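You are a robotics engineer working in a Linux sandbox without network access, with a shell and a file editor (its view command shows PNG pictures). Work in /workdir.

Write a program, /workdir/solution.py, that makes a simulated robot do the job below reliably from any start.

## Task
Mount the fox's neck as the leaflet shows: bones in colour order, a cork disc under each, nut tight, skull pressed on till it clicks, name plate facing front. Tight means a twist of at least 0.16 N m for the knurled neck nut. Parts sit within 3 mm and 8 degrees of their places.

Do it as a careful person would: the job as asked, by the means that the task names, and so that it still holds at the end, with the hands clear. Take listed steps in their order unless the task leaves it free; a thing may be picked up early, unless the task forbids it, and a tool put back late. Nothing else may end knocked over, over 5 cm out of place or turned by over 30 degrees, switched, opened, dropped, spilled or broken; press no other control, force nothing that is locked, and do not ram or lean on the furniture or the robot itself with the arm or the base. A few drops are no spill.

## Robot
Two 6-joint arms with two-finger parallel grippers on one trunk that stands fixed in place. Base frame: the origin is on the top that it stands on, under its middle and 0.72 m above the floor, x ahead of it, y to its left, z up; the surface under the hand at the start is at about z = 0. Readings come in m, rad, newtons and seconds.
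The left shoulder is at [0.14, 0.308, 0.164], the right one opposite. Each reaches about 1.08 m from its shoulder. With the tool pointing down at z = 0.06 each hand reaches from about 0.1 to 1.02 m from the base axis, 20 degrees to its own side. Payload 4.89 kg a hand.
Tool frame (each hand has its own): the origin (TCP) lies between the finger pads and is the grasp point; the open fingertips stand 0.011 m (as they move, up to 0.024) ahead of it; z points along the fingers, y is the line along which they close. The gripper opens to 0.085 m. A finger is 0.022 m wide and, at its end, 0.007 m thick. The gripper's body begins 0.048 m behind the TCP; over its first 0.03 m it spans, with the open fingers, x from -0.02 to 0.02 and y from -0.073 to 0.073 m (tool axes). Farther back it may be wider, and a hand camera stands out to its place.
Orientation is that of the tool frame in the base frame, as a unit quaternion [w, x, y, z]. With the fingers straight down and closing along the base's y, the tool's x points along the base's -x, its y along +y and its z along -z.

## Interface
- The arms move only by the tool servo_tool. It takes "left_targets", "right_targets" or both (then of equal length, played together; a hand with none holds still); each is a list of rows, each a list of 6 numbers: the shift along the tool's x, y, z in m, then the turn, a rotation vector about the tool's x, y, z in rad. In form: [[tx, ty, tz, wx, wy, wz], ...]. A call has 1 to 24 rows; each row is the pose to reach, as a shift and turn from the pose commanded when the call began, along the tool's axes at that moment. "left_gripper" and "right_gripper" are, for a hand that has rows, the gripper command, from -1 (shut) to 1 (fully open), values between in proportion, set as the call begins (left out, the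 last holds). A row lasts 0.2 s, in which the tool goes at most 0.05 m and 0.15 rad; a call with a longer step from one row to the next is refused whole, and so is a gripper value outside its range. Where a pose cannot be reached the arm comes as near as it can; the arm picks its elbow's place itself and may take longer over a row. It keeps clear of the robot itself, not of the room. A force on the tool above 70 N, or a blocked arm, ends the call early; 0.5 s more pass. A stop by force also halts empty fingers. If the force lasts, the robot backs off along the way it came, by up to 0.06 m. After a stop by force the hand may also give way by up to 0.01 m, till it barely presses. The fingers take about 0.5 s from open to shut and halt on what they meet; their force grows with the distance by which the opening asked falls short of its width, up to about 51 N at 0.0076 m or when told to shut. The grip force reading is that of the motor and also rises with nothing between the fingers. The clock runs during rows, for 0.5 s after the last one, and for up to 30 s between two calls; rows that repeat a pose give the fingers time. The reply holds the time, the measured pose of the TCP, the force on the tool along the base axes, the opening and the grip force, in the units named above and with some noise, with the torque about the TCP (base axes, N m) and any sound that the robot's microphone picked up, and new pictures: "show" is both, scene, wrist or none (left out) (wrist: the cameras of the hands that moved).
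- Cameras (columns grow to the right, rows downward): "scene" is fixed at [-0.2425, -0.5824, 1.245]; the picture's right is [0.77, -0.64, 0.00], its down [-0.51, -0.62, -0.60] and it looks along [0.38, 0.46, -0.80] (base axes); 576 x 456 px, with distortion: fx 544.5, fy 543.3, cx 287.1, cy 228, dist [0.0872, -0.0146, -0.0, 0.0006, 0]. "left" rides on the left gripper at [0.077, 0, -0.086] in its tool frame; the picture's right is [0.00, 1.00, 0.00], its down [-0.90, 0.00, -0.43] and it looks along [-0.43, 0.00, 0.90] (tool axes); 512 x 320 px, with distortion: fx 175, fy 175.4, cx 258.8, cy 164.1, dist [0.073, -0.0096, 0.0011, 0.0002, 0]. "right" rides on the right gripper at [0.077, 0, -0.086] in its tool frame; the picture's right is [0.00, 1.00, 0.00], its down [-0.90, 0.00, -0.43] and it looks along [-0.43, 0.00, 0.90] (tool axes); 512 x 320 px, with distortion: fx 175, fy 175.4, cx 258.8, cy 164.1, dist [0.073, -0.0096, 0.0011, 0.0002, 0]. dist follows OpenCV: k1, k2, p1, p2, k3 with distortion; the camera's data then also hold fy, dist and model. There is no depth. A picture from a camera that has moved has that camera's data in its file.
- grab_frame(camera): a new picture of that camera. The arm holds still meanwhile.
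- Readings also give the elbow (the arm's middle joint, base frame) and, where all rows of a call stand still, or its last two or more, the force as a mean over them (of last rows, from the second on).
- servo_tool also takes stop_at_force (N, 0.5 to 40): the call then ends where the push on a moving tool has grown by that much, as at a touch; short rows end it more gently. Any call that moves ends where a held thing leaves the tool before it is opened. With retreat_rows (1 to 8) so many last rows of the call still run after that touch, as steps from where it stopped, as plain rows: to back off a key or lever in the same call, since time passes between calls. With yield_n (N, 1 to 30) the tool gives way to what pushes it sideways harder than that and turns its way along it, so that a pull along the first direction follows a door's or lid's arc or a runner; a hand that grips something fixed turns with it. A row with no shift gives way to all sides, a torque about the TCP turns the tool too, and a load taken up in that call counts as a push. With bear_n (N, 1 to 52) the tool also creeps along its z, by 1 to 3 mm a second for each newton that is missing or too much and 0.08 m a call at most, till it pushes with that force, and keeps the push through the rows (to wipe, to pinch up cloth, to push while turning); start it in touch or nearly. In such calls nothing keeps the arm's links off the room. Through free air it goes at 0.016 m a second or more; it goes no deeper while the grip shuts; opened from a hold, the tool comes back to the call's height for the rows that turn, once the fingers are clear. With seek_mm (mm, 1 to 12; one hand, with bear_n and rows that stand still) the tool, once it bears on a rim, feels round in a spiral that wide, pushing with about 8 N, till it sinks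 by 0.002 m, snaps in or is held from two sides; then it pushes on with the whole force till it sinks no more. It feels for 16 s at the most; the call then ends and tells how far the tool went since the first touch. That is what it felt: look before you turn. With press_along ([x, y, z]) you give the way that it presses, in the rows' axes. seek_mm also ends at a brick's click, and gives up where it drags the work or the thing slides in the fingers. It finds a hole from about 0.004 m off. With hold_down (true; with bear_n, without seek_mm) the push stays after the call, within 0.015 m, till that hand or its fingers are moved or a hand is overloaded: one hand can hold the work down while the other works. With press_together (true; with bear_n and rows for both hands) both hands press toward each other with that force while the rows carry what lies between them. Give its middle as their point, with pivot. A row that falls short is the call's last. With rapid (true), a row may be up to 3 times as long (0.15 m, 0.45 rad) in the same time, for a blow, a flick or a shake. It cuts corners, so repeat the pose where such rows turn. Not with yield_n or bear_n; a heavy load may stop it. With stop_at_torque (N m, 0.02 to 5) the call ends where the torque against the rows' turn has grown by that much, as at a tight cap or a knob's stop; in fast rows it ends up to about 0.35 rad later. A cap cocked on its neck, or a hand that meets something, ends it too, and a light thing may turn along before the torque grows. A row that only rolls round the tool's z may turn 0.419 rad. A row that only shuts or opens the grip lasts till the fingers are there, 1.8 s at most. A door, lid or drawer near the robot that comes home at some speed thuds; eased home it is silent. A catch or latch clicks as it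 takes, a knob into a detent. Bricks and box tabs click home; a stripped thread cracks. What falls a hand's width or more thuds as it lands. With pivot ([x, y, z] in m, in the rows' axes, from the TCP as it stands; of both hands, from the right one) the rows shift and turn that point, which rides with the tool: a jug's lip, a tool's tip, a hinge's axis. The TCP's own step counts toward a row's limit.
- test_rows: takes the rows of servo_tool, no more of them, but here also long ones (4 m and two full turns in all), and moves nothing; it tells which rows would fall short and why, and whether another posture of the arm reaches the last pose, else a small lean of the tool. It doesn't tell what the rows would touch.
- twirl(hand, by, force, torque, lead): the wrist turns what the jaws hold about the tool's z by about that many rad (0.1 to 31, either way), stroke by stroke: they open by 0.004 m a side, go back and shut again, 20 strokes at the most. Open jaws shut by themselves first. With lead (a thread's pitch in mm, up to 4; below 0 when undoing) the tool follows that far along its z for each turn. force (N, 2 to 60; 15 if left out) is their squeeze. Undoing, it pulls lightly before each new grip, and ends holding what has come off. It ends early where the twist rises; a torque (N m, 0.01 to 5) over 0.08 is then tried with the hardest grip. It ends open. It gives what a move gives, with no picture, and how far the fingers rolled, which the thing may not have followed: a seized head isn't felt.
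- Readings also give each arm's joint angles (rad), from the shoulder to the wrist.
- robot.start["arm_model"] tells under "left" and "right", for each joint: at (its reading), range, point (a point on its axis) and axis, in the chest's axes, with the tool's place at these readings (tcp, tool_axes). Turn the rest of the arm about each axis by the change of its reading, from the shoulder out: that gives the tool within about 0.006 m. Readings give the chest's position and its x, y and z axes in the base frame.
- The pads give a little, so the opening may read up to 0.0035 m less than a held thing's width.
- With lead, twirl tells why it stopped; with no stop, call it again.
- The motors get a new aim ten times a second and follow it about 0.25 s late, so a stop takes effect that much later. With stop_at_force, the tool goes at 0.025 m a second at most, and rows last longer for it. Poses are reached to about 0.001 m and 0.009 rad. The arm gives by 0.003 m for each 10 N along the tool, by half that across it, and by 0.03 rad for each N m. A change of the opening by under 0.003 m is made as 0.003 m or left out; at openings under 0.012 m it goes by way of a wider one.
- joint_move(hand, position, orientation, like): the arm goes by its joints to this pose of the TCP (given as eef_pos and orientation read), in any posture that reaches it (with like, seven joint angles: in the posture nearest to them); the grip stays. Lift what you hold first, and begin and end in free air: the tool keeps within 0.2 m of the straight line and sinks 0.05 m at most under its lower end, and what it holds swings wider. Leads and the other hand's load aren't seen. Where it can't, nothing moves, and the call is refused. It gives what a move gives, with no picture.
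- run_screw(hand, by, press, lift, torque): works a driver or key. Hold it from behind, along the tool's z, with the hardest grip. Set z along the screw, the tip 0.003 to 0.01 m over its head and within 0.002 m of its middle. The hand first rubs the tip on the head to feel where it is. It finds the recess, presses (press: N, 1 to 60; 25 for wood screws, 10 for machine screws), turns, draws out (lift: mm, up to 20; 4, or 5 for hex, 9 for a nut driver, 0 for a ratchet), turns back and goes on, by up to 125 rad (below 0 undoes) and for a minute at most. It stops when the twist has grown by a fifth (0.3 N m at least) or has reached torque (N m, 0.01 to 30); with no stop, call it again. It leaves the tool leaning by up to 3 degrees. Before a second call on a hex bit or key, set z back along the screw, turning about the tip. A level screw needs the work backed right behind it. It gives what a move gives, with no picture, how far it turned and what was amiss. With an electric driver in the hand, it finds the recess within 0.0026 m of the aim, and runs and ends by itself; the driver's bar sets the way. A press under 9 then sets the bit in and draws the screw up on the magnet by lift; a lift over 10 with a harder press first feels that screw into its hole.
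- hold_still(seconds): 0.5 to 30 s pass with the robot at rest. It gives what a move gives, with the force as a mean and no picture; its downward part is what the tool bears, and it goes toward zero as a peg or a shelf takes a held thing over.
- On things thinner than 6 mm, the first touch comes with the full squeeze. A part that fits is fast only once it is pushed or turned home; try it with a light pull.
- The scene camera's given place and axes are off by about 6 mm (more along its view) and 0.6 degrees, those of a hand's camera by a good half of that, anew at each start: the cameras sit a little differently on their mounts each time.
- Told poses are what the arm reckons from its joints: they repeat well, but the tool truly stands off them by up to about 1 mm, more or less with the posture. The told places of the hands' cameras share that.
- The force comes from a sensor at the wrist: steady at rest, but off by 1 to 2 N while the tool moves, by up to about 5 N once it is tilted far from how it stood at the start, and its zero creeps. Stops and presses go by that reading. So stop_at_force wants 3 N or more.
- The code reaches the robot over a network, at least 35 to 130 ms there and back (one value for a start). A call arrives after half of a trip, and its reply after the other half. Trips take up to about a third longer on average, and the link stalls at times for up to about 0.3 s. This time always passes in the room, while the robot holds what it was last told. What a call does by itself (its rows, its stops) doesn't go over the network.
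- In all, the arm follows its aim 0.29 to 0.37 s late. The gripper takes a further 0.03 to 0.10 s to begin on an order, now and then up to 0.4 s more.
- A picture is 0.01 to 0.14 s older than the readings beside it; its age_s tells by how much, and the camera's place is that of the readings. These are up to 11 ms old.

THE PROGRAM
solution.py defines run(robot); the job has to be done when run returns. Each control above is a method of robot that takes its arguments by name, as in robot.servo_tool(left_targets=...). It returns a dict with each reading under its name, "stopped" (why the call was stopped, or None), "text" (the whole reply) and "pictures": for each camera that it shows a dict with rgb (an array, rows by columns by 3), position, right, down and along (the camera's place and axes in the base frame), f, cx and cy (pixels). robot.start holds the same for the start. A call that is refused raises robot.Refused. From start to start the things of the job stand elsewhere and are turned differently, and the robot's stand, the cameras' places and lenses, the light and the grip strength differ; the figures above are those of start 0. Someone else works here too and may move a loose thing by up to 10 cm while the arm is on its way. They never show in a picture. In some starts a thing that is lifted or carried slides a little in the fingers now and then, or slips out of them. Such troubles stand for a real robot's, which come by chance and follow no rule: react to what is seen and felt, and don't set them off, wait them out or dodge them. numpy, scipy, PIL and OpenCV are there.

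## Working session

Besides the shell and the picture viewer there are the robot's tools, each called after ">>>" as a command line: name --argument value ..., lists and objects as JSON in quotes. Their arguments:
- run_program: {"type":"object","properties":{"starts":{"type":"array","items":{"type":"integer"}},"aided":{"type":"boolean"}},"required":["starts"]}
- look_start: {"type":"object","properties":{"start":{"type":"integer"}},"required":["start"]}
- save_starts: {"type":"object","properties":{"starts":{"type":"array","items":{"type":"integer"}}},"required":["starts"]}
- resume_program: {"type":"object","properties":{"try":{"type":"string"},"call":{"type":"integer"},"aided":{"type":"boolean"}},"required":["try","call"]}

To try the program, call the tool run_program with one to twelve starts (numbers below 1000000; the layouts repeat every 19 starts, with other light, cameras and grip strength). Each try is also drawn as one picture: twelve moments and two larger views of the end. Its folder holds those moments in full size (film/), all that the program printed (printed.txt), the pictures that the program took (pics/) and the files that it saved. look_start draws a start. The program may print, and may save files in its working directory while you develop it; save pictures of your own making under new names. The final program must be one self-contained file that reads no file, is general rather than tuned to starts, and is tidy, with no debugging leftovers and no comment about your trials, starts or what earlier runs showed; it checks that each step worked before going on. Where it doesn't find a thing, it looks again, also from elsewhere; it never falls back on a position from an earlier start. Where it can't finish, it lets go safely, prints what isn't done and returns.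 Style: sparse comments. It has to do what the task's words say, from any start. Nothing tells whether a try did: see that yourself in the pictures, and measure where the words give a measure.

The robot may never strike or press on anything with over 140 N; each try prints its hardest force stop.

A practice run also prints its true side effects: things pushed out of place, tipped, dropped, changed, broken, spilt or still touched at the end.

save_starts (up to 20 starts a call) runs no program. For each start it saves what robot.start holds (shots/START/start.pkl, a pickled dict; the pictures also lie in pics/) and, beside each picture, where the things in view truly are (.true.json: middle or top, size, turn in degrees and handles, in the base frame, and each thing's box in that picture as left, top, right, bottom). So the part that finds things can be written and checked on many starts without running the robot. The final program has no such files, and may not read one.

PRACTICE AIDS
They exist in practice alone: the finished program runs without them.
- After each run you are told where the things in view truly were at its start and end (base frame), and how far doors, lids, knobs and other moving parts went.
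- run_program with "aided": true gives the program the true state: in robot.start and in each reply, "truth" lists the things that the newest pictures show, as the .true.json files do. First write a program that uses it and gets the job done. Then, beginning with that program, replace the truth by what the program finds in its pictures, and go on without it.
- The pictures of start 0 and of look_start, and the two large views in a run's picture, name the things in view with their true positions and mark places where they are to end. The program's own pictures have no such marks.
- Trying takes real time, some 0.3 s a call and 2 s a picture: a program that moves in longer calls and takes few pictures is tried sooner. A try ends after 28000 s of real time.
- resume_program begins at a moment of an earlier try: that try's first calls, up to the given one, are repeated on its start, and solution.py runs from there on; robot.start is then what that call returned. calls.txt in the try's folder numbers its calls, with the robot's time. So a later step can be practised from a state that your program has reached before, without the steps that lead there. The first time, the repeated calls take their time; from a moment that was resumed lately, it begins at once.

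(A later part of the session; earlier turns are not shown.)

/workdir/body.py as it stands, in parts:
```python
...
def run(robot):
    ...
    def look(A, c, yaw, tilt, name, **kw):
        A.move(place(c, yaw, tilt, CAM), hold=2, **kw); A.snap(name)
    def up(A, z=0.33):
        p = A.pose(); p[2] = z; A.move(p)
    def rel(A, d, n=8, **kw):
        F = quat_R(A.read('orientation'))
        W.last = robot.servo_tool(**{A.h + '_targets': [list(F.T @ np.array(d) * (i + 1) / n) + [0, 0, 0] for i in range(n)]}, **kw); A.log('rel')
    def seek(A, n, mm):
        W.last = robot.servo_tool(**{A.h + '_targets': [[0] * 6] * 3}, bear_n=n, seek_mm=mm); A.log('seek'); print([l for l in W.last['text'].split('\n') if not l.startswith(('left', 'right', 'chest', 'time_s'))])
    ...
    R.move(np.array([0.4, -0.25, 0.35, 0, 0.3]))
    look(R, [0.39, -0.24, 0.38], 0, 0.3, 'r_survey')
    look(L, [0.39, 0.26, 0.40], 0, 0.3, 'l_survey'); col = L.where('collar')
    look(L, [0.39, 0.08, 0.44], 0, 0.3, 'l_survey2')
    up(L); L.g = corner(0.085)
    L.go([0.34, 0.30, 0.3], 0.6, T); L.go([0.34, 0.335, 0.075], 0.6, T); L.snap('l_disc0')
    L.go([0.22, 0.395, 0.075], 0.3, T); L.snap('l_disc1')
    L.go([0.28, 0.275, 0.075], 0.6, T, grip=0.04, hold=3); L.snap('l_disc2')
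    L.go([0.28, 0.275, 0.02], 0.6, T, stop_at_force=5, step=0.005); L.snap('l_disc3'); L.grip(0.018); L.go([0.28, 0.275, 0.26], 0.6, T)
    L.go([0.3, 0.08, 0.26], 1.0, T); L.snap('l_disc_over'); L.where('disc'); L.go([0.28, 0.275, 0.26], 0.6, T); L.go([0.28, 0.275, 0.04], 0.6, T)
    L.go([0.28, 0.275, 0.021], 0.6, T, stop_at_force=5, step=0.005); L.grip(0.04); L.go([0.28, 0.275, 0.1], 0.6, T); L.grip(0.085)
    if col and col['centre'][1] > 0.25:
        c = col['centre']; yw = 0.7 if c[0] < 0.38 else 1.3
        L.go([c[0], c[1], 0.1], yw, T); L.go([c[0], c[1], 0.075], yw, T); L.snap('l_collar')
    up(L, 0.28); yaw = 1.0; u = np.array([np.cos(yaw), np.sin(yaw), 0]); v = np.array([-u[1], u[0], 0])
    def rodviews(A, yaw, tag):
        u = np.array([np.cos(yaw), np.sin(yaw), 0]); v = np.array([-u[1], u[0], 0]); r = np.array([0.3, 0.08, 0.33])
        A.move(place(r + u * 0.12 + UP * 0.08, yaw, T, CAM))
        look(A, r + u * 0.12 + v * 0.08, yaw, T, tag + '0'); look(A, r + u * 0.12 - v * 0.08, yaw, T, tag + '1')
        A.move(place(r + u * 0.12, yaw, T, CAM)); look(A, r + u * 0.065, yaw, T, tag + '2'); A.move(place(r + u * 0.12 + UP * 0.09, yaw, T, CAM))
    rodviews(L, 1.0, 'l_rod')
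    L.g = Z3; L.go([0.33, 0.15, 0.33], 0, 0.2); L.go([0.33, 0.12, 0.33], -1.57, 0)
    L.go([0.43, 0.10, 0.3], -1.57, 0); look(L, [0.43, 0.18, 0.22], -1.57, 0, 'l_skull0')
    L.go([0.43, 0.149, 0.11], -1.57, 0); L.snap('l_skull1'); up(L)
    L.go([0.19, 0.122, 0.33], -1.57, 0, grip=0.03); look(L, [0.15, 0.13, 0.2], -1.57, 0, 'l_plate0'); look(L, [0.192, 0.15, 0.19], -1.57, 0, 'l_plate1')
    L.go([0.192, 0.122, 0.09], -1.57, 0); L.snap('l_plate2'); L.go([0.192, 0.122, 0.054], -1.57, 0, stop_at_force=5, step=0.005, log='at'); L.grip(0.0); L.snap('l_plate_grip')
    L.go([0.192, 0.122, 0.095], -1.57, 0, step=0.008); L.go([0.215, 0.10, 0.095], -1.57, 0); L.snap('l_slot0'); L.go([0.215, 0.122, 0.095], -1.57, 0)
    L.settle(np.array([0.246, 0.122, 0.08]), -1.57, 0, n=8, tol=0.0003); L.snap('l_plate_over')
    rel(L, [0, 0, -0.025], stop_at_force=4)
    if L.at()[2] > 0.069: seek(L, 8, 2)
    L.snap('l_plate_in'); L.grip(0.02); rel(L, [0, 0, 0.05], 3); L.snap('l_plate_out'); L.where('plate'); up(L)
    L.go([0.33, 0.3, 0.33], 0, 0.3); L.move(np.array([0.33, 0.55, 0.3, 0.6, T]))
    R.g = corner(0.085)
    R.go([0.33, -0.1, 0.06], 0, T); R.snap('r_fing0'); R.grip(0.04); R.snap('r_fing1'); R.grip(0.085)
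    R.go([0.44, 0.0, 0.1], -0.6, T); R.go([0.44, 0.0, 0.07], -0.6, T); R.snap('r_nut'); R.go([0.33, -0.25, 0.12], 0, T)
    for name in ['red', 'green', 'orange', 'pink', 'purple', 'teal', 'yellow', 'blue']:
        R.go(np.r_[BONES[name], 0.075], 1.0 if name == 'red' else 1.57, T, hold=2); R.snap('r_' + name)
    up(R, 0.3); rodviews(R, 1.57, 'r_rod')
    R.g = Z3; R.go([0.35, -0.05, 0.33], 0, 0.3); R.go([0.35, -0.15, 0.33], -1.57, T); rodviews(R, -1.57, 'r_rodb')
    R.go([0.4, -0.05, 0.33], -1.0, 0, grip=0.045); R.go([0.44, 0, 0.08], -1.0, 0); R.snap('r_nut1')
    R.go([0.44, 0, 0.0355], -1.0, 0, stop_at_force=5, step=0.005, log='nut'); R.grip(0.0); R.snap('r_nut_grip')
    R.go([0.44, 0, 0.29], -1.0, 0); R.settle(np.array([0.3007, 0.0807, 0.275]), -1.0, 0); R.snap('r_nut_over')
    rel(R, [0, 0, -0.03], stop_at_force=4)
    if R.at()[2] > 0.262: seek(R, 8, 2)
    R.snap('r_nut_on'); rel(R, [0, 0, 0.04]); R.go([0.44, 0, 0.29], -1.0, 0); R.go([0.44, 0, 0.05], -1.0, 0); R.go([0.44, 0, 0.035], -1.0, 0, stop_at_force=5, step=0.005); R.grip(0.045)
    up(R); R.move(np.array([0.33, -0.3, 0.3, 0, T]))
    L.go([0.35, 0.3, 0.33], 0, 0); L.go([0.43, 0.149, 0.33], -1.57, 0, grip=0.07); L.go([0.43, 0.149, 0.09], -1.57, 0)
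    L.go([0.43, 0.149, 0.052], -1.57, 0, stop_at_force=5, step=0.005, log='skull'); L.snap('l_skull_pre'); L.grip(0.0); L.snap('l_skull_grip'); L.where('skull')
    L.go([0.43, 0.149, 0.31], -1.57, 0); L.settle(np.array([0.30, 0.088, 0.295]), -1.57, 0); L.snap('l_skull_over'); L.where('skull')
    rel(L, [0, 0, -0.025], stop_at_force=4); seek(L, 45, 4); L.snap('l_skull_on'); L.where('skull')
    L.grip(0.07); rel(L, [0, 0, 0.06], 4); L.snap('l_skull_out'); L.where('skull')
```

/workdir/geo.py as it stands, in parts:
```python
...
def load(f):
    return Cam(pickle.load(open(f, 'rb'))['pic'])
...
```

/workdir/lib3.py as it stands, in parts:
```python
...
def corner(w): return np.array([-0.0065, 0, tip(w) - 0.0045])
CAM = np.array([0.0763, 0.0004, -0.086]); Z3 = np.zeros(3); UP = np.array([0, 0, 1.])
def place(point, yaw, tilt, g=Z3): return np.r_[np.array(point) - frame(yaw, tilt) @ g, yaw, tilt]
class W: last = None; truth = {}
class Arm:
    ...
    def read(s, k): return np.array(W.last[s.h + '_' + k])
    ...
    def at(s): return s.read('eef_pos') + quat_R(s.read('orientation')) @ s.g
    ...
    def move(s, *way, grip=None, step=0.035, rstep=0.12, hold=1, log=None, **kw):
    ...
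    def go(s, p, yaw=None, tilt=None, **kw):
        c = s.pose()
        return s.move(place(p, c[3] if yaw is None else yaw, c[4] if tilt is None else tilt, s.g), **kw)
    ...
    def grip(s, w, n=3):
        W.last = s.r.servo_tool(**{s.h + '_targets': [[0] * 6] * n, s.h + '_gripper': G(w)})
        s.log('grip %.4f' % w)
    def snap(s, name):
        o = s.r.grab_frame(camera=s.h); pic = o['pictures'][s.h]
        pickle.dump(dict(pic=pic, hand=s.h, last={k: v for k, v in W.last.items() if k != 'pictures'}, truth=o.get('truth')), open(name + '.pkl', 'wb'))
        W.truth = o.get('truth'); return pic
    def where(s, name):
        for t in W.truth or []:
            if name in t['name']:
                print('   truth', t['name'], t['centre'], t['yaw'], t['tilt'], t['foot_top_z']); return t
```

View /workdir/v/b.png

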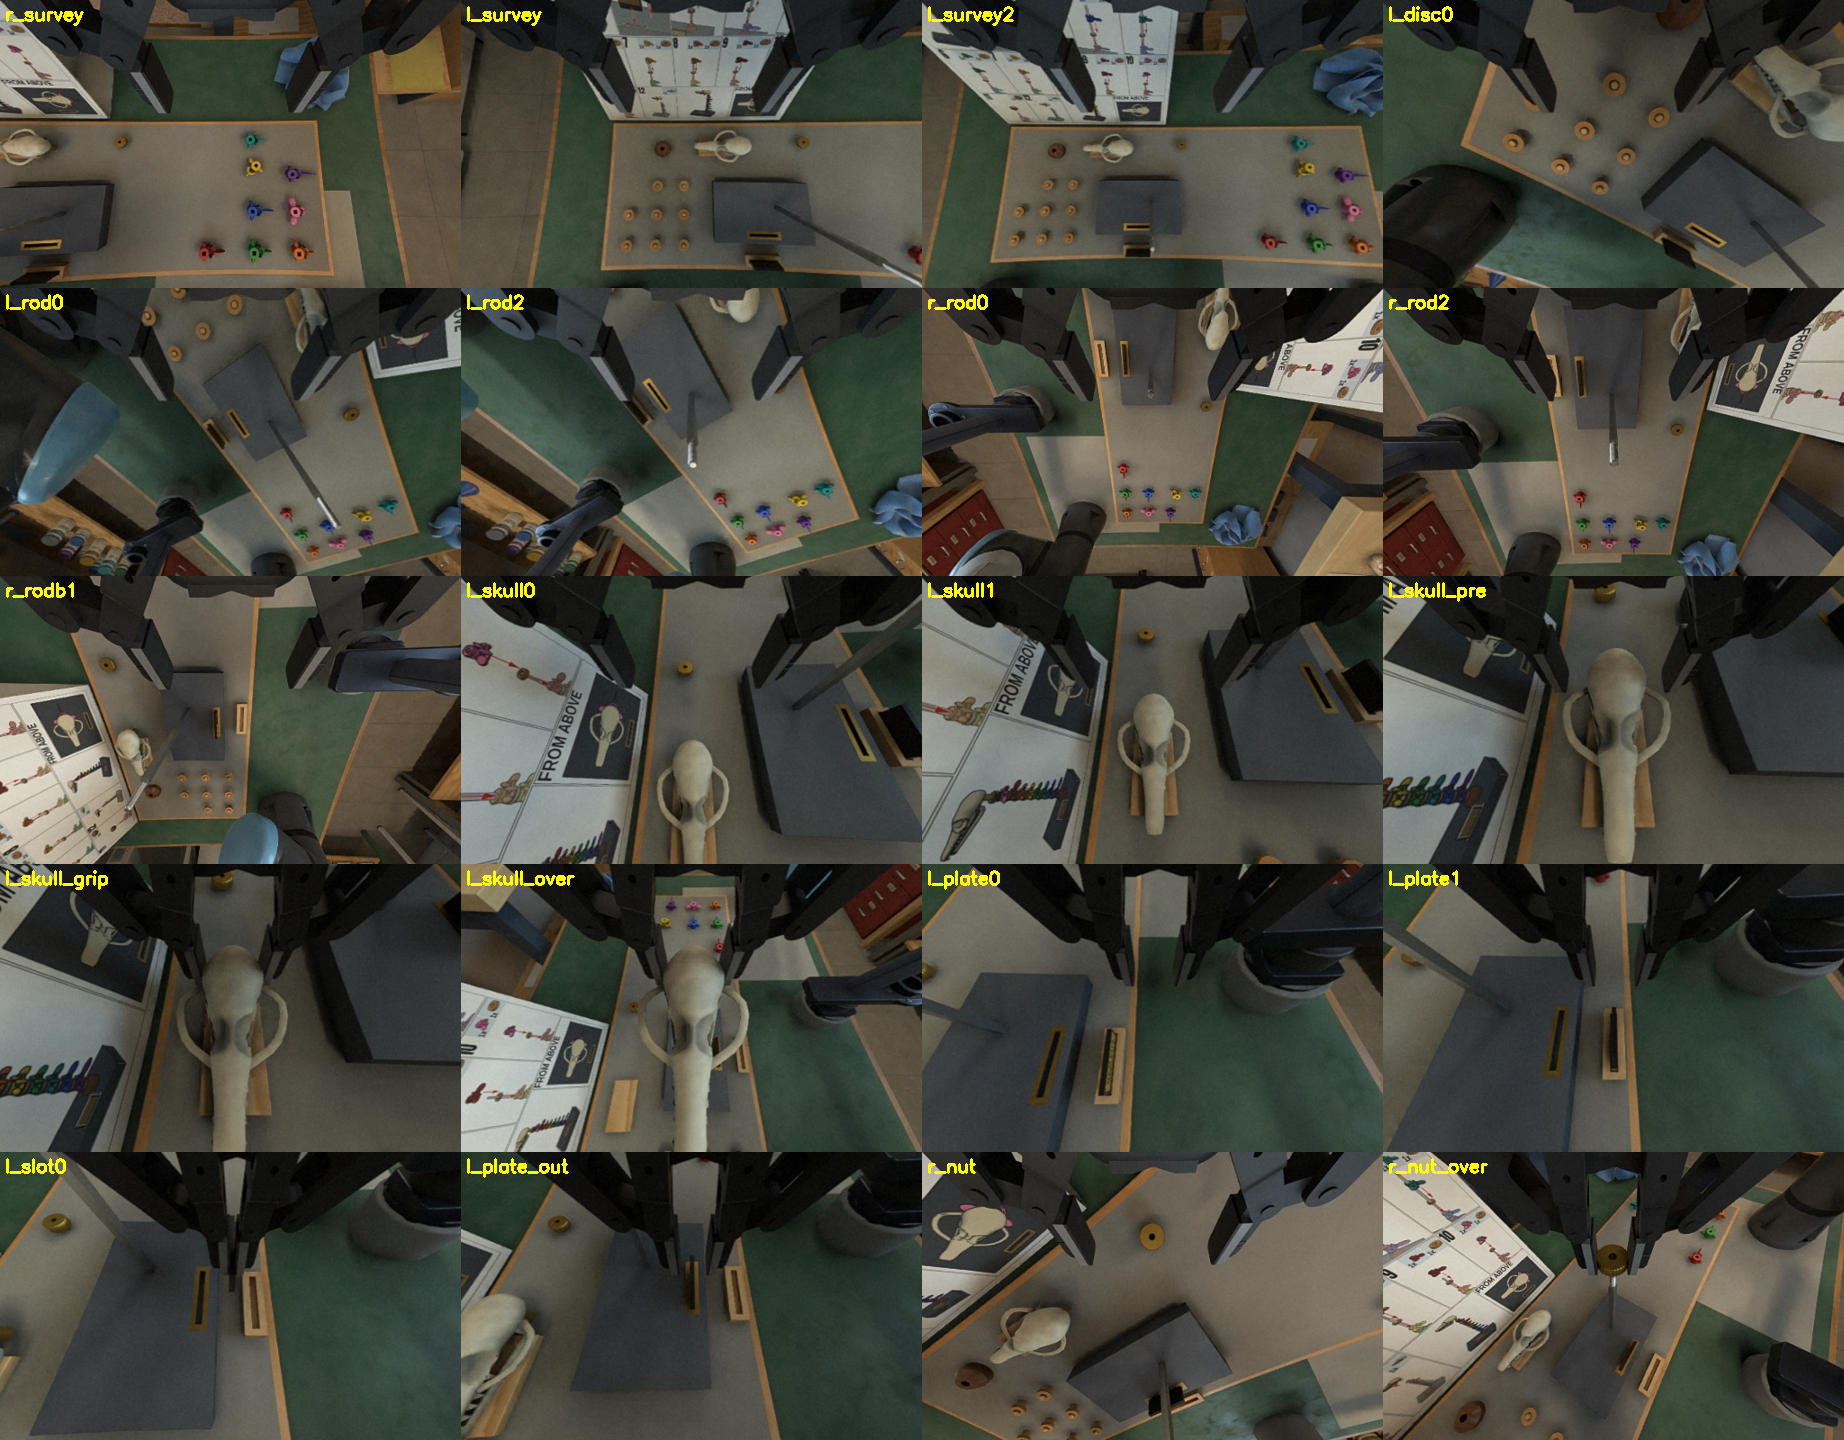

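```bash
cd /workdir && d=runs/011_start8; grep -v '^\[' $d/printed.txt | sed -n 17,26p | cut -c1-260; python - <<'E'
from geo import *
for n in ['r_rod0','r_rod1','r_rod2','r_rodb0','r_rodb1','r_rodb2','l_rod0','l_rod1']:
    D=pickle.load(open(f'runs/011_start8/{n}.pkl','rb')); print(n,D['pic']['position'],D['last']['stopped'],D['last'][D['hand']+'_joint angles'])
E
grep -n -i -E 'short|refus|clear' $d/calls.txt | head; sed -n 100,106p $d/calls.txt | cut -c1-200
```

```text
 181.8 r nut [0.4402 0.0005 0.0355] [-0.9971  0.0002] F [-0.1  0.   0.3] w 0.0448 0.0
 183.4 r grip 0.0000 [0.4401 0.0005 0.0356] [-0.9971  0.0002] F [-0.4 -0.1 -0.2] w 0.0249 45.7
   settle [[-0.1, 0.5, 1.0], [0.7, -0.4, -0.5], [0.1, 0.5, 0.4], [0.1, 0.5, 0.4], [-0.3, -0.9, -1.0]]
 194.6 r rel [0.3005 0.08   0.2685] [-0.9989 -0.0045] F [-0.1  0.  -0.4] w 0.0249 45.3 stopped in row 4 (right hand): the force on the tool changed by as much as was asked; the commanded pose now lies on the row's line, as far along as t
 200.2 r seek [0.2999 0.0797 0.2516] [-0.9971 -0.0016] F [0.5 0.4 1.2] w 0.0249 46.3 the right tool went since the first touch: [0.0001, -0.0003, 0.0] stopped in row 3 (right hand): it sank and bears again, or is held from two sides; the commanded pose is now 
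 202.7 r rel [0.2994 0.0799 0.2914] [-0.9971 -0.0024] F [ 0.1  0.5 -1.4] w 0.0249 45.8
 210.5 r grip 0.0450 [0.4401 0.0001 0.0347] [-0.9988  0.0062] F [-0.9  0.3 -0.2] w 0.0448 0.0
 228.4 l skull [0.4303 0.1489 0.0522] [-1.5765  0.    ] F [-0.1 -0.2  0. ] w 0.0703 0.1
 230.2 l grip 0.0000 [0.4306 0.1486 0.0529] [-1.5765 -0.    ] F [0.1 0.  3.3] w 0.042 45.3
   truth vixen skull [0.432, 0.195, 0.035] -92.0 0 [0.012, 0.058]
r_rod0 [0.3011 0.1189 0.4087] None [1.061, 0.707, 0.0, 0.77, 0.672, 1.948, -0.347]
r_rod1 [0.3786 0.1984 0.3282] None [1.028, 1.196, 0.0, 0.058, 0.463, 1.983, -0.37]
r_rod2 [0.2994 0.1444 0.3296] None [1.079, 0.78, 0.0, 0.845, 0.822, 1.936, -0.33]
r_rodb0 [ 0.3807 -0.0402  0.3292] None [0.225, -0.11, 0.0, 2.34, 2.485, 0.726, 1.916]
r_rodb1 [ 0.2201 -0.0396  0.3291] None [0.396, -0.466, 0.0, 2.613, 2.581, 0.789, 2.145]
r_rodb2 [0.2988 0.0149 0.33  ] None [0.457, -0.12, 0.0, 2.416, 2.782, 0.817, 2.222]
l_rod0 [0.2985 0.2251 0.3304] None [-0.25, -0.337, 0.0, 2.238, 1.189, 1.025, 0.539]
l_rod1 [0.4327 0.138  0.3297] None [0.016, 0.061, 0.0, 1.941, 1.433, 0.862, 0.798]
100 143.3 s servo_tool
101 146.5 s servo_tool
102 147.5 s servo_tool
103 147.7 s grab_frame
104 149.8 s servo_tool
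105 150.0 s grab_frame
106 151.4 s servo_tool
```

```bash
cd /workdir && python - <<'E'
s=open('body.py').read()
s=s.replace("""        A.move(place(r + u * 0.12 + UP * 0.08, yaw, T, CAM))
        look(A, r + u * 0.12 + v * 0.08, yaw, T, tag + '0'); look(A, r + u * 0.12 - v * 0.08, yaw, T, tag + '1')
        A.move(place(r + u * 0.12, yaw, T, CAM)); look(A, r + u * 0.065, yaw, T, tag + '2'); A.move(place(r + u * 0.12 + UP * 0.09, yaw, T, CAM))""",
"""        r[2] = 0.31
        A.move(place(r + u * 0.04 + UP * 0.1, yaw, T, CAM)); look(A, r + u * 0.06 + UP * 0.02, yaw, T, tag + '2'); A.move(place(r + u * 0.085, yaw, T, CAM))
        look(A, r + u * 0.085 + v * 0.06, yaw, T, tag + '0'); look(A, r + u * 0.085 - v * 0.06, yaw, T, tag + '1')
        A.move(place(r + u * 0.06, yaw, T, CAM), place(r + u * 0.04 + UP * 0.1, yaw, T, CAM))""")
s=s.replace("L.go([0.28, 0.275, 0.02], 0.6, T, stop","L.g = corner(0.024); L.go([0.28, 0.275, 0.02], 0.6, T, stop").replace("L.grip(0.085)\n    if col","L.grip(0.085); L.g = corner(0.085)\n    if col")
s=s.replace("0.43, 0.149","0.43, 0.141").replace("0.30, 0.088, 0.295","0.30, 0.081, 0.295")
a=s.index("    R.go([0.44, 0, 0.29], -1.0, 0); R.settle"); b=s.index("    up(R); R.move(np.array([0.33, -0.3")
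s=s[:a]+"    R.grip(0.045)\n"+s[b:]
s=s.replace("rel(L, [0, 0, -0.025], stop_at_force=4); seek(L, 45, 4); L.snap('l_skull_on'); L.where('skull')","""rel(L, [0, 0, -0.025], stop_at_force=4)
    if L.at()[2] > 0.28: seek(L, 8, 3)
    for k in range(8):
        rel(L, [0, 0, -0.003], 3)
        if 'click' in W.last['text'] or L.read('contact_force')[2] > 45: break
    L.snap('l_skull_on'); L.where('skull')""")
s=s.replace("look(L, [0.43, 0.18, 0.22], -1.57, 0, 'l_skull0')","look(L, [0.43, 0.24, 0.22], -1.57, 0, 'l_skull0')")
s=s.replace("    L.go([0.43, 0.141, 0.11], -1.57, 0); L.snap('l_skull1'); up(L)","    up(L)")
open('body.py','w').write(s)
E
cat lib3.py body.py > solution.py
```

```text
(no output)
```

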